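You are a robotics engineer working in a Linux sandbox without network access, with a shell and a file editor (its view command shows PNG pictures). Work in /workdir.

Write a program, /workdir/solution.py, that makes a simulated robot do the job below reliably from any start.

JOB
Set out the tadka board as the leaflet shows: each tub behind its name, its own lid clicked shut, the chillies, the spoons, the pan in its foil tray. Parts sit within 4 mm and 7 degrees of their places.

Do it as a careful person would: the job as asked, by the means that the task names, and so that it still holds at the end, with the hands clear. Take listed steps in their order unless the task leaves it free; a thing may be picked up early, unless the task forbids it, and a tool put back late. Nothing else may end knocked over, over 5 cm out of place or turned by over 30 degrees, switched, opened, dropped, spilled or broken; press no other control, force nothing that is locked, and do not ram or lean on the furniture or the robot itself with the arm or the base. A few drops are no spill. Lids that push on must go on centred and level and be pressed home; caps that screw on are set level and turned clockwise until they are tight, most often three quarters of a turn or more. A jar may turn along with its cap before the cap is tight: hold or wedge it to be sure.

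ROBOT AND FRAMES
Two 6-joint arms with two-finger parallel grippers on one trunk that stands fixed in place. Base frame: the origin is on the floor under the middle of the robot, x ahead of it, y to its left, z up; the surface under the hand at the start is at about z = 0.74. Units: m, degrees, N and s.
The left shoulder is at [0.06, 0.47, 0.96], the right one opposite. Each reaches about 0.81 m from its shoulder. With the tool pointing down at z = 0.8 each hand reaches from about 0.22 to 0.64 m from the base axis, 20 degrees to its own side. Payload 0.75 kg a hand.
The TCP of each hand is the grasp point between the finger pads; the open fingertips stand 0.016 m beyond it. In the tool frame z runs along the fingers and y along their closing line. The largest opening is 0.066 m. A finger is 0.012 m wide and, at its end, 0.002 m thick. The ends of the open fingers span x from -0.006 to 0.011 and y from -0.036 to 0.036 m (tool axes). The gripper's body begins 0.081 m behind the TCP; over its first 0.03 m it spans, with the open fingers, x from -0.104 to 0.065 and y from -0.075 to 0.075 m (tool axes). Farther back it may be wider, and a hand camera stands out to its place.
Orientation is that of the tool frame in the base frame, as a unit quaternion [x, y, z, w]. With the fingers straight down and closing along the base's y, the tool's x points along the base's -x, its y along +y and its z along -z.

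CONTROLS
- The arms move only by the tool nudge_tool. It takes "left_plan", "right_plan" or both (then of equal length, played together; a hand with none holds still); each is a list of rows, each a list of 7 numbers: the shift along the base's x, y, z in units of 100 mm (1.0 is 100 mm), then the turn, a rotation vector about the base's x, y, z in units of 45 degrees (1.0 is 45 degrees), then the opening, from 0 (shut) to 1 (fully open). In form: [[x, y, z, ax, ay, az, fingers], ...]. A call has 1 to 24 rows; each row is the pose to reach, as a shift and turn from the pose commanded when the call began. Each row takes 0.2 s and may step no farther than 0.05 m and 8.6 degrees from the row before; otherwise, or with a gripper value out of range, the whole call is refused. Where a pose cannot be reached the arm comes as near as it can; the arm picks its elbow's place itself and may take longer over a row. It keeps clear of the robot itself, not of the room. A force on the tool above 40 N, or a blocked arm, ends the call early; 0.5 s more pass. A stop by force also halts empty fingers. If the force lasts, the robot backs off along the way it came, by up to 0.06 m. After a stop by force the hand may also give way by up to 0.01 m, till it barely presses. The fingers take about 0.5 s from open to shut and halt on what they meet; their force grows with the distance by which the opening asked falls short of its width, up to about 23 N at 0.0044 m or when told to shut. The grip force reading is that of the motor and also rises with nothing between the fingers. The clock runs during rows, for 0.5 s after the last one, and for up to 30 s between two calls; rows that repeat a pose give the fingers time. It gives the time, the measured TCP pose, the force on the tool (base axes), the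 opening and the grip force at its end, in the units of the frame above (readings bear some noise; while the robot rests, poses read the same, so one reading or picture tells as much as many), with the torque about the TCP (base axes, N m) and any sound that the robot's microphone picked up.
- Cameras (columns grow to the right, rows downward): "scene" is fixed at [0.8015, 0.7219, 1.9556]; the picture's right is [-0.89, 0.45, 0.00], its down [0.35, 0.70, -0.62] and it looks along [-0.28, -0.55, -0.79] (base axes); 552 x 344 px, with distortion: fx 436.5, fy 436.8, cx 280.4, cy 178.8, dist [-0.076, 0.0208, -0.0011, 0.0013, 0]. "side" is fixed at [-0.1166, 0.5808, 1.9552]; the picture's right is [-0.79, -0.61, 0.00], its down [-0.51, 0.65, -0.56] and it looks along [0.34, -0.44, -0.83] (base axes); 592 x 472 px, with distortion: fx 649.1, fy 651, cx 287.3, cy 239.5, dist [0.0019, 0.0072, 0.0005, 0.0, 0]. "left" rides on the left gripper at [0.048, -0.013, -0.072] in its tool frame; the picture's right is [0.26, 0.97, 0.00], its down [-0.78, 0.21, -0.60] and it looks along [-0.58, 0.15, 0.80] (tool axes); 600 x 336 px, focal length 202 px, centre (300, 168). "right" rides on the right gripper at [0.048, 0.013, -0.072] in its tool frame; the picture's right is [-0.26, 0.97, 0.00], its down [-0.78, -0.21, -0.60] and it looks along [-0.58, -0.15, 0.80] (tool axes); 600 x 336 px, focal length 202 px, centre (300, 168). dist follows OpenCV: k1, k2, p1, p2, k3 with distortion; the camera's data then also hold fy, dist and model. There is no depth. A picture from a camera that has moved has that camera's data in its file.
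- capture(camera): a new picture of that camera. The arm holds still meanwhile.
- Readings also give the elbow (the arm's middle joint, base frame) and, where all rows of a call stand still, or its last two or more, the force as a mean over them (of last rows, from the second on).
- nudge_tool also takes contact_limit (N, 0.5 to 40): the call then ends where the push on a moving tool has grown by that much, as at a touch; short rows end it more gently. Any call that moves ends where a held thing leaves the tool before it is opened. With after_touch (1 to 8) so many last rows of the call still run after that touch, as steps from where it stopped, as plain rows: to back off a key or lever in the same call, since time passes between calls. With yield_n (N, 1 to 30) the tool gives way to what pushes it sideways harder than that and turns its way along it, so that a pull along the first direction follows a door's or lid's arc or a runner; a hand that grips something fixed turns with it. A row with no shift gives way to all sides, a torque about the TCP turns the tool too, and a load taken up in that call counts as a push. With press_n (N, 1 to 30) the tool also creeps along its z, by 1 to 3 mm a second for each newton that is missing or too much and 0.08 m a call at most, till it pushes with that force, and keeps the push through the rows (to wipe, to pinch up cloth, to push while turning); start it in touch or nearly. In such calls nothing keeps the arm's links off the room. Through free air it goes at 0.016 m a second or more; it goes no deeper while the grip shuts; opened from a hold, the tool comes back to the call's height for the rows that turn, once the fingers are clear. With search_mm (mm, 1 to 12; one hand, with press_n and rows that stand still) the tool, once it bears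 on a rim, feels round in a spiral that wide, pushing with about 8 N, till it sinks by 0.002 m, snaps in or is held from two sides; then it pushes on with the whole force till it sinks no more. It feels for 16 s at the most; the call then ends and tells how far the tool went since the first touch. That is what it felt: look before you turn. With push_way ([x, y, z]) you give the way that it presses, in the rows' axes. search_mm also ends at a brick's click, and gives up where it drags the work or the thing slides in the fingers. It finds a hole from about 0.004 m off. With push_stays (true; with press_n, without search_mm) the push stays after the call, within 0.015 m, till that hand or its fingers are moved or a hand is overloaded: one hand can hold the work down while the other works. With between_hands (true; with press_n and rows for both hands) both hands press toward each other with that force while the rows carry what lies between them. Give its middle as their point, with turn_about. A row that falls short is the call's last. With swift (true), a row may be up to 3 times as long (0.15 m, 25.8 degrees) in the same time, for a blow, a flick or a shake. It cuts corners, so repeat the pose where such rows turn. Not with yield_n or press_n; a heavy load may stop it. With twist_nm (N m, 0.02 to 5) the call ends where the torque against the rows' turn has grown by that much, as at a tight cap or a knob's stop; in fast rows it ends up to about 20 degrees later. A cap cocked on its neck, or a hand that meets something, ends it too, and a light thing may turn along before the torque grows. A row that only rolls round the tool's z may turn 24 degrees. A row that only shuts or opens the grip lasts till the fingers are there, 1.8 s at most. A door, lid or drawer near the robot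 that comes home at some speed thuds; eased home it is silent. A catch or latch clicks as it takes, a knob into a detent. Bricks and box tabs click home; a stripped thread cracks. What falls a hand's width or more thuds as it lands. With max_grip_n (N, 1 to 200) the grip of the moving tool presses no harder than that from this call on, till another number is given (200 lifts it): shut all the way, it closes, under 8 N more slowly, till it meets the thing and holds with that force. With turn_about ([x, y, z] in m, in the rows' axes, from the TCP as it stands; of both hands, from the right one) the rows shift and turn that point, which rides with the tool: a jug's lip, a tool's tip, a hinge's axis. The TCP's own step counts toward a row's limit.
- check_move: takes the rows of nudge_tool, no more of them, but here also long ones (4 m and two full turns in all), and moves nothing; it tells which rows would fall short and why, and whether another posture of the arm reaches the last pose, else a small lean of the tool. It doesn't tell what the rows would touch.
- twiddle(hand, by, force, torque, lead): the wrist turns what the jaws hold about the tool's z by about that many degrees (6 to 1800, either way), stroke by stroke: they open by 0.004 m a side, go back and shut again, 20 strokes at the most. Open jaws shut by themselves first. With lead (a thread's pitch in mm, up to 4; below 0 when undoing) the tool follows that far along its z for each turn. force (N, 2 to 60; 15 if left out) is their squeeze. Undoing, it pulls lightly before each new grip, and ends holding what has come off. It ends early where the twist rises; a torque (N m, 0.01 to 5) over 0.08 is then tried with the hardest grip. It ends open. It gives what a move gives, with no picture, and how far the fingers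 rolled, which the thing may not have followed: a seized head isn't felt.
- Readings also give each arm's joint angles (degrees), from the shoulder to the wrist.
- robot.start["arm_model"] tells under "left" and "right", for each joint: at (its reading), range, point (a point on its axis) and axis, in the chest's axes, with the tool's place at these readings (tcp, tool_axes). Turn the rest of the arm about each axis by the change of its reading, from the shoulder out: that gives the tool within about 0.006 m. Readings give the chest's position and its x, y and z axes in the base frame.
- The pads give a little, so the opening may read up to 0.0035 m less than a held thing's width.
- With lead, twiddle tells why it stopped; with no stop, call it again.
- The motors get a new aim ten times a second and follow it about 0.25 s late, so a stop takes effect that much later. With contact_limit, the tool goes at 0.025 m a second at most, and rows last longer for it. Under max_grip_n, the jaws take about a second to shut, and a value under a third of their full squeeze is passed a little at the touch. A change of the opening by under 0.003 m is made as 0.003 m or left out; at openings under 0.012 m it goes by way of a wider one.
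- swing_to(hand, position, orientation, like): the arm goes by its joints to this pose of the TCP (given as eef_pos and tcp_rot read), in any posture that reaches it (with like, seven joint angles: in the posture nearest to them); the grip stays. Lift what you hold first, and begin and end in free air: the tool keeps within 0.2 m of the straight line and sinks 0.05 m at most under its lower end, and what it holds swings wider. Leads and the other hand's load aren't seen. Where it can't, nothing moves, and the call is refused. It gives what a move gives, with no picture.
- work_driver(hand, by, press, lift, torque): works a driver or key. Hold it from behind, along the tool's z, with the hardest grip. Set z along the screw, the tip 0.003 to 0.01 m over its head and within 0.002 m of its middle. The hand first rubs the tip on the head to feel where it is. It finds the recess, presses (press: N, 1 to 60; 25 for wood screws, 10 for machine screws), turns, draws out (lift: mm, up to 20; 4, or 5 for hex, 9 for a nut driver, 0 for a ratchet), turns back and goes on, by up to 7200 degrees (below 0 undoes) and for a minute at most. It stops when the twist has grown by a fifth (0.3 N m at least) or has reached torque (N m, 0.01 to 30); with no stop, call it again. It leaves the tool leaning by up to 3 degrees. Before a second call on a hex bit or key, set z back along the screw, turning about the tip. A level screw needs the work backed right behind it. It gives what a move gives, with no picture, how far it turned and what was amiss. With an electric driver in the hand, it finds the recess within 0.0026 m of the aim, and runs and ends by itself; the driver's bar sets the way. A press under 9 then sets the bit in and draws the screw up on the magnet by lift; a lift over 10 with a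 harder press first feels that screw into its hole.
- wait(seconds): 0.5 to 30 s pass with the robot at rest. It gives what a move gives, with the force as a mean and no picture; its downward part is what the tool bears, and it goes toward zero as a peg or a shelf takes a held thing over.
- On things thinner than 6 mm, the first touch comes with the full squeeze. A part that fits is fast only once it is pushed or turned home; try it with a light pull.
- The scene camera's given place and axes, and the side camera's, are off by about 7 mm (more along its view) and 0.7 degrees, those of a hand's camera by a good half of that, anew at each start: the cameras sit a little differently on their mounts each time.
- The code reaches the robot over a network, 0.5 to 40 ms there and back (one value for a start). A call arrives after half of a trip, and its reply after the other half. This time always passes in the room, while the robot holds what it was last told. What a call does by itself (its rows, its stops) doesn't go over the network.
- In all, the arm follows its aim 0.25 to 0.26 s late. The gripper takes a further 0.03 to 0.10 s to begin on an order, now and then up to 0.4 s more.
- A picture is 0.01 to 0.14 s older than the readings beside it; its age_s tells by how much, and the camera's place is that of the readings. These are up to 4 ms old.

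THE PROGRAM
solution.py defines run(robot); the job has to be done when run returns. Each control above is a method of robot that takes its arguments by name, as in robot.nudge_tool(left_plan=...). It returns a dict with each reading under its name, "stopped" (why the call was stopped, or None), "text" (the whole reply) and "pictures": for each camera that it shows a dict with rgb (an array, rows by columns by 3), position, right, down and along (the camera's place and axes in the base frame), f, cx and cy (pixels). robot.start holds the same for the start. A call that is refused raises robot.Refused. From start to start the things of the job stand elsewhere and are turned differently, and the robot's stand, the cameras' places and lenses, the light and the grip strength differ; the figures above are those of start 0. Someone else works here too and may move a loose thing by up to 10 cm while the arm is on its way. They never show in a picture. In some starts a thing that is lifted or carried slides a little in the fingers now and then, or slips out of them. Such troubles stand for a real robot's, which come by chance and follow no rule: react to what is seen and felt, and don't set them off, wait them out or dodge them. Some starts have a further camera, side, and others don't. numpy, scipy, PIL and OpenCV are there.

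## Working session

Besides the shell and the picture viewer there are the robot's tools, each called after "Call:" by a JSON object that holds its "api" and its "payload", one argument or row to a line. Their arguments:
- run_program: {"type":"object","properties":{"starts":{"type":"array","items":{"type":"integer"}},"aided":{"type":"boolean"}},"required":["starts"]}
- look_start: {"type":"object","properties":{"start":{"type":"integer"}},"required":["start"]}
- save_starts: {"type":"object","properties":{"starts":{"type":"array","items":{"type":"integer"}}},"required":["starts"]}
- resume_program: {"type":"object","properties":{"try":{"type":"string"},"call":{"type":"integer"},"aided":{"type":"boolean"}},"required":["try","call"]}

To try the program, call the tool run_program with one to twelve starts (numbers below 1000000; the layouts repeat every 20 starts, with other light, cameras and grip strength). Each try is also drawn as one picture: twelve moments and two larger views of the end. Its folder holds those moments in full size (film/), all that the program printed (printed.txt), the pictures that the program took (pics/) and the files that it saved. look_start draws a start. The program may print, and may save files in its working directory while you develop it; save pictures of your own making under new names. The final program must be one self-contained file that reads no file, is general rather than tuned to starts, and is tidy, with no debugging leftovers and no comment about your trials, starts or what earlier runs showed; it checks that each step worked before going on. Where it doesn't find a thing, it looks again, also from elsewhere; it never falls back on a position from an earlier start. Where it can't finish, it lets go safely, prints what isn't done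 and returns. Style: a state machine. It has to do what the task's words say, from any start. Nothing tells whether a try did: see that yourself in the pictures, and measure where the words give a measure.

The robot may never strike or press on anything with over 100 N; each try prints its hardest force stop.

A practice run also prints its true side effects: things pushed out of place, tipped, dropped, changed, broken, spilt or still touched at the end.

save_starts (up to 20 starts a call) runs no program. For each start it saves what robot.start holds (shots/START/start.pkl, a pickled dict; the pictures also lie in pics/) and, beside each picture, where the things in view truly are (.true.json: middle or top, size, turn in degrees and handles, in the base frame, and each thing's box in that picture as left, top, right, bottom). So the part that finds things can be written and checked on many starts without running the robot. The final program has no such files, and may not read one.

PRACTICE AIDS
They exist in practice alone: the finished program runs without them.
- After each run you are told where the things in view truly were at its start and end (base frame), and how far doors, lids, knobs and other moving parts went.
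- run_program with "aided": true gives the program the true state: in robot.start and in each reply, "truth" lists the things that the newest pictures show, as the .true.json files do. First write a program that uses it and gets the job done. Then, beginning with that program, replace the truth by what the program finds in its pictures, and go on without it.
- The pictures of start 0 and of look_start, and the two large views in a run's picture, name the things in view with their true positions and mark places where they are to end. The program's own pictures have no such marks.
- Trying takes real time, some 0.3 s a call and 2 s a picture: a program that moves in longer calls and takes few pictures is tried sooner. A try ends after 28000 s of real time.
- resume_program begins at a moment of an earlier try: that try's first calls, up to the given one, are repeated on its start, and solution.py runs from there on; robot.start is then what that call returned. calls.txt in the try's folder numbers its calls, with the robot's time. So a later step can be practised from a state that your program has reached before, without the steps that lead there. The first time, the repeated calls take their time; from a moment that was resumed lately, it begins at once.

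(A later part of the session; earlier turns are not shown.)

```bash
cd /workdir; cat src/40_find.py src/45_scene.py src/50_plan.py
```

```text
# ----------------------------------------------------------------------------------------------
# Finding a thing anywhere on the table.
# ----------------------------------------------------------------------------------------------
TABLE_AREA = np.array([[0.18, -0.58], [0.78, 0.58]])
SIGHT = 0.45
SLANT = spread([7 * DEG, 7 * DEG, 0], 5 * MM)


def area_round(point, reach):
    return np.clip([point[:2] - reach, point[:2] + reach], *TABLE_AREA)


def clearance(points, solids):
    return np.min([solid.distance(points) for solid in solids] + [np.ones(points.shape[:-1])], 0)


def likely_places(thing, views, solids, rest, height, area, count):
    """The poses, lying in this way, at which the thing's outline best agrees with the views."""
    xs, ys = (np.arange(low, high + thing.grain, thing.grain) for low, high in area.T)
    grid = np.stack(np.meshgrid(xs, ys, [height], indexing="ij"), -1).reshape(-1, 3)
    vacant = clearance(grid + UP * apply(rest.attitude, thing.middle)[2], solids) > 0
    yaws = np.arange(rest.yaws) * rest.period / rest.yaws
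    outline = thing.shape(thing.typical_eye).placed(rest.attitude)
    outline = outline[outline.points[:, 2] >= rest.hidden].thinned(30 + round(200 * thing.reach))
    few = outline.thinned(7)
    total, weight = np.zeros((2, len(grid), len(yaws)), np.float32)
    for view in views:
        slopes = view.slopes(outline.paint, 0.5 * thing.grain / MM)
        offsets = view.eye - grid
        distances = np.linalg.norm(offsets, axis=1)
        ahead = vacant & (-offsets @ view.camera[:3, 2] > 0.4 * distances) & (distances < SIGHT + thing.reach)
        cells, turns = np.nonzero(ahead[:, None] & (total > 0.15 * (weight - 0.6)))
        for first in range(0, len(cells), 8000):
            cell, turn = cells[first:first + 8000], turns[first:first + 8000]
            facing = np.arctan2(offsets[cell, 1], offsets[cell, 0]) if rest.yaws == 1 else yaws[turn]
            agreed, seen = sweep(view, slopes, few, grid[cell], facing)
            hopeful = agreed > 0.17 * seen
            agreed[hopeful], seen[hopeful] = sweep(view, slopes, outline, grid[cell[hopeful]], facing[hopeful])
            nearness = np.minimum(1, (0.25 + thing.reach) / distances[cell]) ** 2
            total[cell, turn] += agreed * nearness
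            weight[cell, turn] += seen * nearness
    scores = (total - 0.2 * weight) / (weight.max(1, keepdims=True) + 1)
    best = peaks_of(scores.max(1).reshape(len(xs), -1), count)
    return [pose(grid[cell], rot_z(yaws[scores[cell].argmax()])) @ rest.attitude
            for cell in best if scores[cell].max() > 0]


def views_of(thing, place, views, solids, count):
    """The views that show most of the thing from nearest."""
    points = apply(place, thing.shape(thing.typical_eye).thinned(24).points)
    worth = [view.sees(points, solids).mean() / norm(view.eye - points.mean(0)) for view in views]
    return [views[k] for k in np.argsort(worth)[::-1][:count] if worth[k] > 0.3 / (SIGHT + thing.reach)]


def fit_thing(thing, guess, views, solids, search=0, leeway=None):
    """Fits a thing that rests about as guessed."""
    views = views_of(thing, guess, views, solids, 5)
    if not views:
        return Fit(guess, guess[:3, 3])
    return fit_outline(views, thing.shape, guess, thing.leeway if leeway is None else leeway,
                       apply(guess, thing.middle), search, solids, tries=2)


def fit_askew(thing, guess, views, solids):
    """Fits a thing that may lean to any side."""
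    leans = np.vstack([np.zeros(3), 12 * DEG * bearings(np.arange(6) * 60 * DEG)])
    guesses = [twisted(guess, np.r_[lean, 0, 0, 0], apply(guess, thing.middle)) for lean in leans]
    return max((fit_thing(thing, guess, views, solids, 16, thing.leeway + SLANT) for guess in guesses),
               key=lambda fit: fit.merit)


def fit_toppled(tub, spot, views, solids):
    """Fits a tub that lies on its side near this spot."""
    guesses = [pose(spot, rot_z(turn * DEG)) @ tub.ON_ITS_SIDE for turn in range(0, 180, 30)]
    fit = max((fit_thing(tub, guess, views, solids, 16, spread(12 * DEG, 7 * MM)) for guess in guesses),
              key=lambda fit: fit.merit)
    if tub.mouth_score(fit.place, views_of(tub, fit.place, views, solids, 5), solids) < 0:
        fit.place = fit.place @ pose(2 * tub.middle, rot_x(math.pi))
    return fit


def best_turned(thing, fit, views, solids):
    """Where a fit leaves something to be desired, the best of it and of those that look much like it."""
    turns = thing.lookalikes if fit.share < 0.8 else ()
    return max([fit, *(fit_thing(thing, fit.place @ pose(rotation=rot_z(turn * DEG)), views, solids, 8)
                       for turn in turns)], key=lambda fit: fit.merit)


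def find(thing, views, solids, area, heights=None):
    """The fit of the thing if the views show it in this area, else None."""
    def worth(fit):
        return fit.matched / (fit.seen + 60) * min(1, 2 * fit.painted)

    doubtful, best, best_margin = [], None, 0.0
    for rest in thing.rests:
        for height in (heights or rest.heights) if best_margin < 0.15 else ():
            fits = []
            for guess in likely_places(thing, views, solids, rest, height, area, 6):
                socket = [Solid(pose(guess[:3, 3]), (0.03, 0.03, rest.hidden))] if rest.hidden > 0 else []
                fits.append(fit_thing(thing, guess, views, solids + socket, 12 if thing.grain > 8 * MM else 0))
            doubtful += fits
            if fits:
                fit = best_turned(thing, max(fits, key=worth), views, solids)
                if thing.margin(fit) + rest.allowance > best_margin:
                    best, best_margin = fit, thing.margin(fit) + rest.allowance
                    break
    doubtful.sort(key=worth, reverse=True)
    fits = []
    if best is None and isinstance(thing, Part):
        askew = (fit_askew(thing, fit.place, views, solids) for fit in doubtful[:2])
        fits += [fit for fit in askew if fit.share > 0.65]
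    if best_margin < 0.15 and isinstance(thing, Tub):
        toppled = (fit_toppled(thing, fit.place[:3, 3], views, solids) for fit in doubtful[:6])
        fits += [fit for fit in toppled if fit.share > 0.55 and fit.seen > 70]
    least = 0.0 if best is None else 1.3 * worth(best)
    return max((fit for fit in fits if thing.accepts(fit) and worth(fit) > least), key=worth, default=best)


TABLE_SOLID = Solid(pose((0.5, 0, 0)), (1.0, 2.0, TABLE))
TRUNK = Solid(pose((0, 0, TABLE)), (0.35, 1.3, 0.095))
SIDE_FENCES = [Solid(pose((0.5, side * 0.76, TABLE)), (1.0, 0.2, 1.0)) for side in SIDES.values()]


class Scene:
    """What is known of the table: the board, the parts in the leaflet's order, and what they came on."""

    def __init__(self, calibration):
        self.calibration = calibration
        self.board, self.holder = Board("tadka board"), Holder("spoon holder")
        self.mats = [Mat("mat of the tubs"), Mat("mat of the pan")]
        self.tubs = [Tub(colour) for colour in WELLS]
        self.lids = [Lid(tub) for tub in self.tubs]
        self.chillies = [Chilli(f"{side} chilli", x) for side, x in zip(("left", "middle", "right"), GROOVES)]
        self.spoons = [Spoon("large spoon", SLOTS[0], 129.7, 20.7, 15.0),
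                       Spoon("medium spoon", SLOTS[1], 117.6, 14.4, 10.3),
                       Spoon("small spoon", SLOTS[2], 106.2, 9.0, 6.0)]
        self.foil = Foil()
        self.pan = Pan(self.foil)
        middle_first = self.spoons[1:] + self.spoons[:1]
        self.steps = [self.tubs, self.lids, self.chillies, middle_first, [self.foil], [self.pan]]
        self.parts = [self.pan, self.foil, *self.tubs, *self.lids, *self.chillies, *self.spoons]
        self.keep_out = [TRUNK, *SIDE_FENCES]

    def loose_solids(self, *but):
        return [solid for thing in (*self.parts, self.holder) if thing not in but for solid in thing.solids()]

    def obstacles(self, *but):
        return self.loose_solids(*but) + self.board.solids()[2:] + self.keep_out

    def mat_solids(self):
        return [solid for mat in self.mats for solid in mat.solids()]

    def slab(self, hollow=False):
        """The board's slab, whole or with the foil's recess hollowed out."""
        if not hollow:
            return self.board.solids()[:1]
        floor = self.board.body[0].placed(raised(self.board.place, -HOLE_DEPTH))
        return [floor, *(wall.placed(self.board.place) for wall in RECESS_WALLS)]

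    def in_recess(self, thing):
        """Tells whether a small thing has fallen into the foil's recess."""
        return (thing.place is not None and thing.reach < RECESS_RADIUS
                and norm((thing.centre - apply(self.board.place, (*RECESS, 0)))[:2]) < RECESS_RADIUS)

    def supports(self, hollow=False):
        return [TABLE_SOLID, *self.slab(hollow), *self.mat_solids()]

    def blinds(self, thing, hollow=False):
        """What may hide the thing from a camera."""
        return self.loose_solids(thing) + self.slab(hollow or self.in_recess(thing)) + self.board.solids()[2:]

    def on_board(self, place):
        return self.board.solids()[0].distance(place[:3, 3] * (1, 1, 0) + UP * (BOARD_TOP - 0.01)) < 0

    def board_moved(self, place):
        for part in self.parts:
            if part.place is not None and self.board.place is not None and self.on_board(part.place):
                part.place = place @ inverse(self.board.place) @ part.place
        self.board.place = place

    def watch_board(self, view):
        """Learns what the view tells of the board and the arm; tells whether it showed the board."""
        calibration, board, solids = self.calibration, self.board, self.loose_solids()
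        view.camera, known = calibration.camera(view.hand, view.q), board.place is not None
        fit = Fit(np.eye(4), view.eye)
        if known:
            doubt = 2 * calibration.doubt(view.hand, view.q) + spread(1 * DEG, 4 * MM)
            fit = fit_outline([view], board.shape, board.place, doubt, view.eye, 30, solids, 3)
        if not known or fit.share < 0.82 and fit.seen > 100:
            moved = find(board, [view], [], area_round(board.centre, 0.14) if known else TABLE_AREA)
            if moved and moved.seen >= (120 if known and moved.share > 0.8 else 200) and moved.merit > 1.4 * fit.merit:
                fit = moved
                calibration.loosen_board(0.1, fit.place)
        if fit.share <= 0.65 or fit.seen < (60 if fit.share > 0.8 else 120):
            return False
        calibration.learn(view, fit)
        view.camera = calibration.camera(view.hand, view.q)
        self.board_moved(calibration.board)
        return True

    def by_label(self, tub, place, views):
        turn = tub.label_turn(place, views_of(tub, place, views, [], 10), self.blinds(tub))
        return place @ pose(rotation=rot_z(turn))

    def note(self, thing, place, views):
        """Records a fitted place; a tub's turn comes from its label, a standing spoon's from its holder."""
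        if isinstance(thing, Tub):
            place = self.by_label(thing, place, views)
            if self.on_board(place):
                self.lids[self.tubs.index(thing)].goal[:2, 3] = (inverse(self.board.place) @ place)[:2, 3]
        elif isinstance(thing, Lid) and thing.shut:
            tub = thing.base
            under = shifted(tub.place, (place[:3, 3] - tub.place[:3, 3]) * (1, 1, 0))
            turned = self.by_label(tub, under, views)
            tub.place = turned if tub.legible else under
        elif isinstance(thing, Spoon) and clearance(place[:3, 3], self.holder.solids()) < 5 * MM:
            place = spun(place, wrap(2 * (yaw_of(self.holder.place) - yaw_of(place))) / 2, place[:3, 3])
        thing.place = place

    def search(self, thing, views, area):
        solids, fit = self.board.solids() if thing is self.holder else self.blinds(thing), None
        if thing.last_seen is not None and thing.reach < RECESS_RADIUS:
            recess = area_round(apply(self.board.place, (*RECESS, 0)), RECESS_RADIUS - 0.02)
            fit = find(thing, views, self.blinds(thing, hollow=True), recess, [BOARD_TOP - HOLE_DEPTH])
        if fit is None or fit.share < 0.65:
            fit = find(thing, views, solids, area)
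        if fit is not None:
            self.note(thing, fit.place, views)
        if isinstance(thing, Part) and (fit is None or self.on_board(fit.place)):
            found, thing.place = thing.place, self.board.place @ thing.goal
            if not self.refit(thing, views):
                thing.place = found

    def search_all(self, views):
        """Finds whatever is missing; each part is first looked for among the others of its kind."""
        def search_among(thing, others, reach, middle=np.median):
            centres = [other.centre for other in others if other.place is not None and not self.on_board(other.place)]
            if thing.place is None and centres:
                self.search(thing, views, area_round(middle(centres, 0), reach))

        for part in self.parts:
            kin = [other for other in self.parts if type(other) is type(part)]
            search_among(part, kin + [self.holder] * isinstance(part, Spoon), 0.13)
            if part.place is None:
                self.search(part, views, TABLE_AREA)
        standing = [spoon for spoon in self.spoons if spoon.place is not None and tilt_of(spoon.place) < 20 * DEG]
        search_among(self.holder, standing, 0.06)
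        search_among(self.mats[0], self.tubs + self.lids, 0.06, np.mean)
        search_among(self.mats[1], [self.pan, self.foil, *self.chillies, *standing], 0.06, np.mean)

    def guess_facets(self):
        """The foil's facets can't be seen. Till one is felt, it is taken to lie square on its mat."""
        foil, mat = self.foil, self.mats[1]
        if foil.place is not None and mat.place is not None:
            foil.place = pose(foil.place[:3, 3], rot_z(yaw_of(mat.place) + foil.FACET / 2))

    def fence_off(self):
        """Keeps the hands out of the space behind the work, where the leaflet leans."""
        back = max(apply(thing.place, thing.points)[:, 0].max()
                   for thing in (self.board, *self.parts) if thing.place is not None)
        leaflet = Solid(pose((back + 0.11, 0, TABLE - 0.02), rot_y(18 * DEG)), (0.1, 0.55, 0.45))
        self.keep_out = [TRUNK, *SIDE_FENCES, leaflet]

    def refit(self, thing, views):
        """Fits the thing near its known place, level or else askew; tells whether it is there."""
        solids, leeway = self.blinds(thing), thing.leeway.copy()
        on_board = thing.on_board = self.on_board(thing.place)
        if on_board:
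            leeway[5, 5] = (0.6 * MM) ** 2
        fits = [fit_thing(thing, thing.place, views, solids, 20, leeway + SLANT * (on_board and thing.large))]
        fits += [fit_thing(thing, self.board.place @ seat, views, solids, 0, leeway + SLANT)
                 for seat in thing.seats if on_board]
        fit = best_turned(thing, max(fits, key=lambda fit: fit.merit), views, solids)
        if fit.share < 0.7 and (on_board or not thing.accepts(fit)):
            askew = fit_askew(thing, thing.place, views, solids)
            fit = askew if askew.merit > 1.4 * fit.merit and askew.share > 0.65 else fit
        if not thing.accepts(fit):
            return False
        self.note(thing, fit.place, views)
        return True

    def check_neighbours(self, part, view):
        """Brings the things round a part up to date; tells whether none of them is plainly gone."""
        all_there, level = True, spread([0, 0, 4 * DEG], [4 * MM, 4 * MM, 0])
        for thing in (self.holder, *self.parts):
            if thing is part or thing.place is None or self.on_board(thing.place):
                continue
            if norm(thing.centre - part.centre) < thing.reach + 0.08:
                whole = len(thing.shape(apply(inverse(thing.place), view.eye)))
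                fit = fit_thing(thing, thing.place, [view], self.blinds(thing), 14, np.minimum(level, thing.leeway))
                if thing.accepts(fit) and fit.seen > 0.5 * whole:
                    thing.place = fit.place
                elif fit.seen > 0.7 * whole and fit.share < 0.3:
                    thing.lose()
                    all_there = False
        return all_there


# ----------------------------------------------------------------------------------------------
# Planning: which hand takes a thing by which grasp, and along which way it goes.
# ----------------------------------------------------------------------------------------------
STANDOFF = 0.05
SLIDE = 10 * MM                                 # how far a carried thing may sink in the fingers


def room_at(tools, points, needs, solids):
    """For each tool pose, the least spare room between these points of the tool and the solids."""
    world = points @ np.swapaxes(tools[:, :3, :3], 1, 2) + tools[:, None, :3, 3]
    low, high = world.min((0, 1)), world.max((0, 1))
    near = [solid for solid in solids
            if norm(np.clip(solid.place[:3, 3], low, high) - solid.place[:3, 3]) < norm(solid.size) + 0.03]
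    return (clearance(world, near) - needs).min(1)


def freedom(arm, tools):
    """From 0 (not at all) to 1, how freely the arm reaches these poses and those just above and behind."""
    stages = np.array([tools, backed(tools, STANDOFF), raised(tools, 0.06)])
    least = slack(arm.joints(stages)).min(0)
    return np.minimum(1, least / (25 * DEG)) * (least > LEAST_SLACK) * (tools[..., 2, 2] < -0.35)


def ease(arm, tools, gape, supports, obstacles, wanted=True):
    """From 0 (impossible) to 1, how easily the arm takes or leaves something at each of these poses."""
    scores = freedom(arm, tools) * wanted
    able = np.flatnonzero(scores)
    if len(able):
        tools, gripper = tools[able], gripper_points(gape)
        stages = tools, backed(tools, 0.02), raised(tools, 0.03)
        room = np.min([room_at(stage, *gripper, obstacles) for stage in stages]
                      + [room_at(backed(tools, STANDOFF), *gripper_points(FULL_OPENING), obstacles)], 0)
        clear = (room > 0) & (room_at(tools, *gripper, supports) > 0)
        scores[able] *= clear * np.minimum(1, 0.3 + room / (10 * MM))
    return scores


def route(arm, start, target, solids, width, load=()):
    """The corners of the lowest clear way to the target, or None. load: points that the tool carries."""
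    points, needs = gripper_points(width)
    sags = [SLIDE + 0.1 * norm(point - FINGERTIP) for point in load]
    points, needs = np.vstack([points, *load]), np.r_[needs, sags]
    for height in min(start[2, 3], target[2, 3]) + np.arange(0, 0.25, 0.01):
        first, last = (raised(tool, max(0.0, height - tool[2, 3])) for tool in (start, target))
        middle = between(arm.hand, first, last, 0.5)
        outward = unit((middle[:3, 3] - shoulder(arm.hand)) * (1, 1, 0))
        for detour in [[]] + [[shifted(middle, outward * step)] for step in (0.05, -0.05, 0.1, -0.1, 0.16, -0.16)]:
            corners = [start, first, *detour, last, target]
            if arm.can_follow(steps_along(arm.hand, corners, 0.03)):
                level = np.array([first, *steps_along(arm.hand, corners[1:-1], 0.02)])
                if room_at(level, points, needs, solids).min() > 7 * MM:
                    return [corner for before, corner in zip(corners, corners[1:])
                            if norm(twist_between(before, corner)) > 2 * MM] or [target]
                break
    return None


def viewpoint(point, heading, lean, distance):
    """The tool's pose from which the camera sees the point just below the fingertips."""
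    rotation = tool_rotation(heading, lean)
    return pose(point - rotation @ (CAMERA + distance * rot_y(-22 * DEG) @ UP), rotation)


@dataclass
class Transfer:
    """One hand's way with a part, between two places that are given in the board's frame."""
    arm: Arm
    grasp: np.ndarray
    origin: np.ndarray
    target: np.ndarray


class Planner:
    """Finds the easiest way for a part to its goal, by way of another place if one grasp won't do."""
    GOOD = 0.25

    def __init__(self, scene, arms, part):
        self.scene, self.arms, self.part = scene, arms, part
        self.supports, self.obstacles = scene.supports(scene.in_recess(part)), scene.obstacles(part, part.base)

    def eases(self, place, wanted=(True, True)):
        return np.array([ease(arm, place @ self.part.tools, self.part.gape, self.supports, self.obstacles, want)
                         for arm, want in zip(self.arms, wanted)])

    def final_eases(self, goal, wanted=(True, True)):
        liking = self.part.grasp_liking(inverse(self.scene.board.place) @ goal)
        return liking * self.eases(raised(goal, max(0.0, self.part.drop)), [want & (liking > 0) for want in wanted])

    def joined(self, first, second):
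        return np.minimum(first, second) ** 0.7 * np.maximum(first, second) ** 0.3 * self.part.liking

    def turns_of(self, place, count):
        return [spun(place, k * 2 * math.pi / count, apply(place, self.part.middle)) for k in range(count)]

    def goals(self):
        """Its goal, however it may be turned there; a toppled part has first to be stood up anywhere."""
        goal = self.scene.board.place @ self.part.goal
        if self.part.toppled:
            spots = sorted(self.free_places(np.eye(4), 1), key=lambda spot: norm(spot[:3, 3] - self.part.centre))
            return [place for spot in (goal, *spots[:6]) for place in self.turns_of(spot, 8)]
        return self.turns_of(goal, 16 if self.part.large else 8) if self.part.any_yaw else [goal]

    def stations(self):
        """Places where the part could be set down to take it anew."""
        part = self.part
        if isinstance(part, RoundPart):
            in_its_well = [] if part.any_yaw or part.toppled else self.turns_of(self.goals()[0], 12)
            return self.turns_of(part.place, 12)[1:] + in_its_well
        rest = min(part.rests, key=lambda rest: norm(rest.attitude[2, :3] - part.place[2, :3]))
        return [] if rest.hidden > 0 else self.free_places(rest.attitude, 12)

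    def free_places(self, attitude, turns):
        spots = [pose(apply(mat.place, (x, y, 9 * MM))) @ attitude for mat in self.scene.mats
                 if mat.place is not None for x in np.arange(-2, 3) * 0.045 for y in np.arange(-2, 3) * 0.03]
        return [place for spot in spots if clearance(apply(spot, self.part.middle), self.obstacles) > 0.03
                for place in self.turns_of(spot, turns) if self.has_room(place)]

    def has_room(self, place):
        points = apply(place, self.part.load)
        under = points * (1, 1, 0) + UP * (MAT_TOP - 1 * MM)
        return clearance(points, self.obstacles).min() > 12 * MM and clearance(under, self.scene.mat_solids()).max() < 0

    def options(self):
        """Pairs of a target and how well each arm's grasps serve on the way by it."""
        here = self.eases(self.part.place)
        liked = here * self.part.liking
        wanted = liked > 0.5 * liked.max() if self.part.any_yaw else here > 0
        options = [(goal, self.joined(here, self.final_eases(goal, wanted))) for goal in self.goals()]
        if max(scores.max() for _, scores in options) < self.GOOD:
            ends = np.max([self.final_eases(goal) for goal in self.goals()], 0)
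            for station in self.stations():
                there = self.eases(station, (here > 0) | (ends > 0))
                options.append((station, 0.5 * np.minimum(self.joined(here, there), self.joined(there, ends).max())))
        return options

    def plan(self):
        options, part = self.options(), self.part
        scores = np.array([scores for _, scores in options])
        for flat in np.argsort(-scores, axis=None)[:30]:
            option, hand, grasp = np.unravel_index(flat, scores.shape)
            arm, tool, target = self.arms[hand], part.tools[grasp], options[option][0]
            if scores.flat[flat] > 0 and route(arm, part.place @ tool, target @ tool, self.supports + self.obstacles,
                                               part.girth, apply(inverse(tool), part.load)):
                to_board = inverse(self.scene.board.place)
                return Transfer(arm, tool, to_board @ part.place, to_board @ target)
        return None
```

```bash
cd /workdir/dev; cat part.sh; bash part.sh 083_start220 "turmeric" 2>/dev/null | head -70
```

```text
#!/bin/bash
# part.sh RUN pattern : log blocks of states whose header matches the pattern
awk -v p="$2" '/^[A-Z]/{on=($0~p)} on' /workdir/runs/$1*/log.txt | grep -v "left the tool\|^CARRY\|^SET_DOWN\|^CHECK\|^APPROACH" | sed -E 's/(ok|FAIL) ([0-9.]+\/[0-9]+ ){4,}/\1 ... /; s/ +/ /g; s/ board [0-9.]+\/[0-9]+//' | cut -c1-${3:-170}
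PLAN turmeric tub #216 t369
 right head 0->-2 lean 20 off 0mm 0d cpu 0.6
 refit turmeric tub p64 ok 0.81/57 change r[-0. -0. 0.] s[ 0.9 0.2 -0.8] legible True
GRASP turmeric tub #218 t374
 w 41.1 g 21.1
 DROPPED turmeric tub #227 [ 547. -317. 826.] w 0
RECOVER turmeric tub #227 t384
 LOST turmeric tub
FIND turmeric tub #230 t388
 search turmeric tub [ 562. -255. 770.] tilt 89
 missing [] cpu 3
PLAN turmeric tub #254 t440
 right head 76->-75 lean 59 off 219mm 178d cpu 17.2
 refit turmeric tub p72 ok 0.83/47 change r[ 0. -0. 0.] s[0.6 1.5 0. ] legible False
GRASP turmeric tub #256 t461
 w 40.5 g 21.8
 held p73 0.87/30 r[0.1 0.4 0.1] s[ 0.9 -0. -0.7] w 40.5 legible False
 held p74 0.80/30 r[0.1 0.3 0.1] s[ 0.9 -0. -0.8] w 40.5 legible False
 lower [0. 0.] -> -0.2 r[ 0.1 -0.2 -0.2] s[1.4 0.5 1.8] [-1.4, -1.1, 2.6]
 refit turmeric tub p75 ok 0.77/48 change r[-0. 0. -0.] s[ 1.5 -0. -0. ] legible False
PLAN turmeric tub #274 t483
 right head 165->-17 lean 20 off 0mm 0d cpu 0.7
 refit turmeric tub p76 ok 0.81/57 change r[-0. 0. 0.] s[ 0.6 0.1 -0.5] legible True
GRASP turmeric tub #277 t494
 w 40.5 g 22.1
 held p77 0.90/42 r[-0.6 1.4 -1.9] s[ 0.1 0.2 -0.9] w 40.5 legible True
 held p78 0.98/42 r[-0.8 0.8 -1.7] s[ 0.3 0.2 -1.2] w 40.5 legible True
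 lower [0. 0.] -> -0.1 r[-0.1 0.2 -0. ] s[ 0.1 -0.2 1.9] [-0.1, -0.7, 7.7]
 refit turmeric tub p79 ok 1.00/35 change r[-0. 0. -1.] s[-0.8 -0.1 -0.1] miss r[-0. -0. -1.] s[ 0.1 -0.8 -0.1] legible True
```

```bash
cd /workdir; cat dev/trace.py; cat exp/drops_tub.py
```

```text
# ---- development only: tracing -------------------------------------------------------------
import pickle, time, traceback, copy
_F=open('log.txt','w'); _SNAP=[]; _REC=[]; _J=[None]; _FITS=[]
np.set_printoptions(precision=1,suppress=True,linewidth=200)
import builtins
def _log(*a): builtins.print(*a,file=_F,flush=True)
import io,zlib
class _P(pickle.Pickler):
    def persistent_id(s,o):
        if isinstance(o,Rec): return '@robot'
        if isinstance(o,type) and o.__module__==__name__: return o.__name__
        if isinstance(o,dict) and 'pictures' in o: return ('@reply',{k:v for k,v in o.items() if k!='pictures'})
def _dumps(o): b=io.BytesIO(); _P(b).dump(o); return zlib.compress(b.getvalue(),1)
def _loads(b,robot):
    u=pickle.Unpickler(io.BytesIO(zlib.decompress(b))) if 0 else type('U',(pickle.Unpickler,),{'persistent_load':lambda s,p: robot if p=='@robot' else p[1] if isinstance(p,tuple) else globals()[p]})(io.BytesIO(zlib.decompress(b)))
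    return u.load()
def _fmt(tw): return f"r{(tw[:3]/DEG).round(1)} s{(tw[3:]/MM).round(1)}"
def _wrap(cls,name,after):
    f=getattr(cls,name)
    def g(s,*a,**k):
        before=after(s,None,None,*a,**k); r=f(s,*a,**k)
        try: after(s,before if before is not None else True,r,*a,**k)
        except Exception as e: _log('  trace',name,repr(e)[:60])
        return r
    setattr(cls,name,g)
_fo=fit_outline
def fit_outline(*a,**k):
    r=_fo(*a,**k); _FITS.append(r); del _FITS[:-30]; return r
def _state(name):
    f=getattr(Job,name)
    def g(s):
        R=s.robot; c=time.process_time()
        if name in('choose','plan'):
            _SNAP.append((len(R.log)-1,len(_REC),name,_dumps(s.__dict__)))
        if name!='choose': _log(f"{name.upper()} {s.part.name if s.part else ''} #{len(R.log)-1} t{max(a.reply['time'] for a in s.arms):.0f}")
        try: r=f(s)
        except Exception as e: _log('  !!',type(e).__name__,str(e)[:80]); raise
        if name=='plan' and r is State.APPROACH:
            t=s.transfer; tl=s.part.place@t.grasp; m=twist_between(s.part.goal,t.target)
            _log(f"  {t.arm.hand} head {heading_of(t.arm.hand,tl)/DEG:.0f}->{heading_of(t.arm.hand,s.scene.board.place@t.target@t.grasp)/DEG:.0f} lean {180-tilt_of(tl)/DEG:.0f}{'' if tl[2,0]<=0 else 'neg'} off {norm(m[3:])/MM:.0f}mm {norm(m[:3])/DEG:.0f}d cpu {time.process_time()-c:.1f}")
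        if name in('survey','find'): _log('  missing',[t.name for t in (*s.scene.parts,s.scene.holder,*s.scene.mats) if t.place is None],f'cpu {time.process_time()-c:.0f}')
        if name in('survey','bring_board') and s.scene.board.place is not None: b=s.scene.board.place; _log(f"  board {b[0,3]:.3f} {b[1,3]:.3f} {yaw_of(b)/DEG:.1f} cpu {time.process_time()-c:.0f}")
        if name=='grasp': _log(f"  w {s.transfer.arm.width/MM:.1f} g {s.transfer.arm.reply[s.transfer.arm.hand+'_grip_force']}")
        return r
    setattr(Job,name,g)
for _n in State:
    if _n is not State.END: _state(_n.name.lower())
def _pic(s,b,r):
    if b is not None: j=_J[0]; _REC.append(dict(hand=s.hand,q=s.q.copy(),width=s.width,call=len(j.robot.log)-1,part=j.part.name if j.part else None,held=None if j.held is None else j.held.copy(),taken=j.taken))
_wrap(Arm,'picture',_pic)
def _look(s,b,r,arm):
    if b is not None: _REC[-1].update(camera=r.camera.copy(),tool=arm.tool,board=s.scene.board.place,places={t.name:t.place for t in (*s.scene.parts,s.scene.holder)})
_wrap(Job,'look',_look)
def _refit(s,b,r,thing,views):
    if b is None: _FITS.clear(); return thing.place
    d=twist_between(b,thing.place); m=twist_between(thing.goal,inverse(s.board.place)@thing.place)
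    _log(f"  refit {thing.name} p{len(_REC)} {'ok' if r else 'FAIL'}",' '.join(f'{f.share:.2f}/{f.seen}' for f in _FITS),'change',_fmt(d),*(['miss',_fmt(m)] if s.on_board(thing.place) else []),f'legible {thing.legible}' if isinstance(thing,Tub) else '')
_wrap(Scene,'refit',_refit)
def _held(s,b,r,*a,**k):
    if b is None: _FITS.clear()
    if b is not None: f=max((f for f in _FITS if norm(f.centre-apply(s.transfer.arm.tool,FINGERTIP))<.03),key=lambda f:f.merit); d=twist_between(s.taken@pose(inverse(s.taken)[:3,:3]@(FINGERTIP-s.taken[:3,3])),s.held@pose(inverse(s.taken)[:3,:3]@(FINGERTIP-s.taken[:3,3]))); _log(f"  held p{len(_REC)} {f.share:.2f}/{f.seen}",_fmt(d),f"w {s.transfer.arm.width/MM:.1f} board {_FITS[0].share:.2f}/{_FITS[0].seen}",f'legible {s.part.legible}' if isinstance(s.part,Tub) else '')
_wrap(Job,'see_held',_held)
def _lower(s,b,r,nudge):
    if b is not None: _log(f"  lower {nudge/MM} -> {r/MM:.1f}",_fmt(twist_between(s.way_in()[-1],s.transfer.arm.tool)),s.transfer.arm.reply[s.transfer.arm.hand+'_contact_force'])
_wrap(Job,'lower',_lower)
def _push(s,b,r,contact,force):
    if b is not None: _log(f"  push {force}",_fmt(twist_between(contact,s.tool)),s.reply[s.hand+'_contact_force'],s.reply.get('heard') or '')
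_wrap(Arm,'push_down',_push)
def _read(s,b,r,reply):
    if b is not None and (reply.get("stopped") or reply.get("heard") not in(None,"snap")): _log("  EVENT",s.hand,(reply.get("stopped") or "").replace("; the commanded pose is now the measured one","")[-60:],reply.get('heard'))
_wrap(Arm,'read',_read)
def _loosen(s,b,r,shift,place=None):
    if b is not None and shift>1.1*MM: _log(f'  loosen {shift/MM:.1f}')
_wrap(Calibration,'loosen_board',_loosen)
def _lose(s,b,r):
    if b is None and s.place is not None: _log('  LOST',s.name)
_wrap(Thing,'lose',_lose)
def _note(s,b,r,thing,views,area):
    if b is not None and _J[0].part is not None: _log('  search',thing.name,None if thing.place is None else (thing.place[:3,3]/MM).round(),'' if thing.place is None else f'tilt {tilt_of(thing.place)/DEG:.0f}')
_wrap(Scene,'search',_note)
def _REFRESH(s):
    new=Scene(s.calibration)
    for a,b in zip(s.scene.parts+[s.scene.board],new.parts+[new.board]):
        for k in ('goal','seats','tools','liking','body','load','points','middle','reach','clouds','rests'):
            if k in b.__dict__: setattr(a,k,getattr(b,k))
_init=Job.__init__; _run=run
def _newinit(s,robot):
    _J[0]=s
    if not globals().get('RESUME'): _init(s,robot)
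    else:
        import base64; s.__dict__.update(_loads(base64.b64decode(RESUME),robot)); _REFRESH(s)
        Job.survey=lambda s: State.CHOOSE
        for a in s.arms: a.grip=0.
Job.__init__=_newinit
def run(robot):
    R=Rec(robot); t0=time.time()
    try: _run(R)
    except Exception: _log(traceback.format_exc()); print(traceback.format_exc()[-600:])
    finally:
        _log(f'real {time.time()-t0:.0f}s'); R.dump(); pickle.dump(_REC,open('rec.pkl','wb')); pickle.dump(_SNAP,open('snap.pkl','wb'))
def _nip(s,b,r,*a):
    if b is None: return len(s.robot.log)
    _log('  nip',' '.join(f"{q[s.hand+'_gripper_width']/MM:.1f}/{q[s.hand+'_grip_force']:.1f}" for n,a,q in s.robot.log[b:][1::2]))
_wrap(Arm,'nip',_nip)
_PRINTED=[]
def print(*a):
    _PRINTED.append(a)
    if len(_PRINTED)<5 or not str(a[0]).startswith('Setback'): builtins.print(*(str(x).replace('Setback on trying to ','')[-150:] if str(x).startswith('Setback') else x for x in a))
def _examine(s,b,r,part,*a,**k):
    if b is not None and isinstance(part,Lid) and part.shut: _log(f"  label {wrap(yaw_of(part.base.place)-yaw_of(s.scene.board.place))/DEG:.1f} {part.base.legible}")
_wrap(Job,'examine',_examine)
_bb=Job.bring_board; _rng=np.random.default_rng(); _DROP=[]; _ON=[]
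def _x(s):
    sc=s.scene
    if not _ON:
        _ON.extend(sc.tubs); _DROP.extend(sc.tubs[i] for i in _rng.choice(6,3,replace=False))
        for p in sc.parts:
            if p not in _ON: s.tries[p]=MOST_TRIES
    return _bb(s)
Job.bring_board=_x
Job.inspect=lambda s: State.END
_c=Job.carry
def _carry(s):
    if s.part in _DROP:
        _DROP.remove(s.part); arm=s.transfer.arm; way=s.way(arm,raised(s.way_in()[0],.012))
        steps=steps_along(arm.hand,[arm.tool,*way],0.025); k=int(_rng.uniform(.15,.85)*len(steps))
        with contextlib.suppress(Slip):
            arm.send(arm.aims_along(steps[:k+1])[0]); arm.set_opening(min(.066,s.part.gape+.01),rows=2,max_grip_n=30); arm.set_opening(0.,rows=2)
        _log('  DROPPED',s.part.name,f'#{len(s.robot.log)-1}',((arm.tool@s.held)[:3,3]/MM).round(),'w',round(arm.width/MM))
        raise Slip('dropped')
    return _c(s)
Job.carry=_carry
_f=Job.find
def _find(s):
    if s.part.last_seen is None and s.tries[s.part,State.FIND]>=2: s.tries[s.part,State.FIND]=3; s.tries[s.part]=MOST_TRIES; return State.CHOOSE
    return _f(s)
Job.find=_find
def print(*a):
    if 'Traceback' in str(a[0]) or 'Error' in str(a[0]): builtins.print(str(a[0])[-150:])
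_MAX=700
```

```bash
cd /workdir/dev; cat pp.py; ls ../runs | grep 083; python3 pp.py 083_start220 72 79 1 0.8; ls ../runs/083_start220
```

```text
"""pp.py RUN first last [step] [scale]: a sheet of a run's own pictures"""
import sys,glob,os,cv2,numpy as np
a,b=int(sys.argv[2]),int(sys.argv[3]); st=int(sys.argv[4]) if len(sys.argv)>4 else 1; k=float(sys.argv[5]) if len(sys.argv)>5 else .55
fs=sorted([f for f in glob.glob(f'/workdir/runs/{sys.argv[1]}/pics/*.png') if '/000_' not in f],key=lambda f:int(os.path.basename(f).split('_')[0]))
ims=[]
for n,f in list(enumerate(fs))[a:b:st]:
    im=cv2.resize(cv2.imread(f)[::-1,::-1],None,fx=k,fy=k,interpolation=cv2.INTER_AREA).copy(); t=f'{n} '+os.path.basename(f)[:-4]; cv2.putText(im,t,(3,14),0,.45,(0,0,0),3); cv2.putText(im,t,(3,14),0,.45,(0,255,255),1); ims.append(im)
c=int(1400//ims[0].shape[1])
while len(ims)%c: ims.append(ims[0]*0)
cv2.imwrite('/workdir/view/p.png',np.vstack([np.hstack(ims[i:i+c]) for i in range(0,len(ims),c)])); print(len(fs))
083_start220
083_start221
083_start222
083_start223
083_start225
083_start227
083_start228
083_start229
083_start231
083_start233
083_start236
083_start237
102
calls.txt
film
film.png
log.pkl
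log.txt
pics
printed.txt
rec.pkl
snap.pkl
solution.py
```

```bash
cd /workdir/dev; bash part.sh 083_start221 "hing" | head -40; echo ------; bash part.sh 083_start233 "garlic" | head -40
```

```text
PLAN hing tub #94 t183
 right head 1->1 lean 20 off 0mm 0d cpu 0.4
 refit hing tub p30 ok 0.81/57 change r[-0. -0. -1.] s[-0.4 -0.1 0.1] legible True
GRASP hing tub #96 t186
 w 41.0 g 33.5
 DROPPED hing tub #105 [ 510. -140. 819.] w 0
RECOVER hing tub #105 t198
 LOST hing tub
FIND hing tub #108 t201
 search hing tub [ 514. -167. 771.] tilt 90
 missing [] cpu 4
PLAN hing tub #240 t366
 right head 91->-74 lean 60 off 0mm 180d cpu 2.7
 refit hing tub p57 FAIL ... change r[0. 0. 0.] s[0. 0. 0.] legible True
 LOST hing tub
FIND hing tub #242 t374
 search hing tub [ 514. -167. 770.] tilt 89
 missing [] cpu 3
PLAN hing tub #249 t391
 right head 89->-74 lean 59 off 0mm 180d cpu 2.7
 refit hing tub p61 FAIL ... change r[0. 0. 0.] s[0. 0. 0.] legible True
 LOST hing tub
FIND hing tub #252 t409
 search hing tub [ 514. -167. 770.] tilt 89
 missing [] cpu 3
PLAN hing tub #259 t425
 right head 89->-74 lean 59 off 0mm 180d cpu 2.6
 refit hing tub p65 FAIL ... change r[0. 0. 0.] s[0. 0. 0.] legible True
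 LOST hing tub
FIND hing tub #262 t442
 search hing tub [ 515. -167. 770.] tilt 90
 missing [] cpu 3
PLAN hing tub #315 t552
 right head 89->-74 lean 60 off 0mm 180d cpu 2.5
 refit hing tub p89 FAIL ... change r[0. 0. 0.] s[0. 0. 0.] legible True
 LOST hing tub
FIND hing tub #320 t580
 search hing tub [ 515. -167. 771.] tilt 91
 missing [] cpu 3
PLAN hing tub #327 t595
------
PLAN garlic tub #157 t274
 right head -27->-30 lean 20 off 0mm 0d cpu 0.6
 refit garlic tub p44 ok 0.93/57 change r[ 0. -0. -1.] s[-0.5 0.3 0.5] legible True
GRASP garlic tub #159 t278
 w 40.8 g 32.4
 DROPPED garlic tub #168 [ 392. -168. 818.] w 0
RECOVER garlic tub #168 t290
 LOST garlic tub
FIND garlic tub #171 t293
 search garlic tub [ 320. -155. 772.] tilt 93
 missing [] cpu 5
PLAN garlic tub #234 t398
 right head 144->-105 lean 46 off 337mm 90d cpu 18.4
 refit garlic tub p58 ok 0.70/47 change r[-0. -0. 0.] s[-1.5 0.9 -0.4] legible False
GRASP garlic tub #236 t420
 w 40.6 g 33.1
 held p59 0.81/37 r[-0.2 2. -0.2] s[ 0.6 -0.1 -0.5] w 40.6 legible False
 held p60 0.89/36 r[-0.3 2.5 -0.3] s[ 0.7 -0. -0.8] w 40.6 legible False
 lower [0. 0.] -> 0.4 r[ 0.2 -0. 0.1] s[-0.1 0.5 2.4] [-7.2, -0.9, 6.7]
 refit garlic tub p61 ok 0.98/54 change r[ 0. -0. 0.] s[0.2 0.4 0.7] legible False
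PLAN garlic tub #254 t446
 right head -90->0 lean 20 off 0mm 0d cpu 0.6
 refit garlic tub p62 ok 0.96/57 change r[ -0. 0. 166.] s[ 0.2 1.5 -0.2] legible False
PLAN garlic tub #256 t450
 right head 76->0 lean 20 off 0mm 0d cpu 0.6
 refit garlic tub p63 ok 0.96/57 change r[ -0. 0. 176.] s[-0.5 -1.8 0.2] legible False
PLAN garlic tub #259 t458
 right head -108->0 lean 30 off 0mm 0d cpu 0.6
 refit garlic tub p64 ok 0.64/59 change r[ -0. 0. 167.] s[0.9 2.3 0.6] legible False
PLAN garlic tub #262 t467
 right head 59->0 lean 20 off 0mm 0d cpu 0.6
 refit garlic tub p65 ok 0.91/57 change r[ 0. -0. -179.] s[-1.2 -2.2 -0.5] legible False
PLAN garlic tub #265 t475
 right head -120->0 lean 30 off 0mm 0d cpu 0.6
 refit garlic tub p66 ok 0.71/59 change r[ -0. 0. 169.] s[1.5 2. 0.3] legible False
PLAN garlic tub #268 t484
 right head 64->15 lean 20 off 0mm 0d cpu 0.6
 refit garlic tub p67 ok 0.93/57 change r[ 0. -0. -166.] s[-1.4 -2.1 -0.4] legible False
PLAN garlic tub #271 t492
 right head -117->0 lean 30 off 0mm 0d cpu 0.6
```

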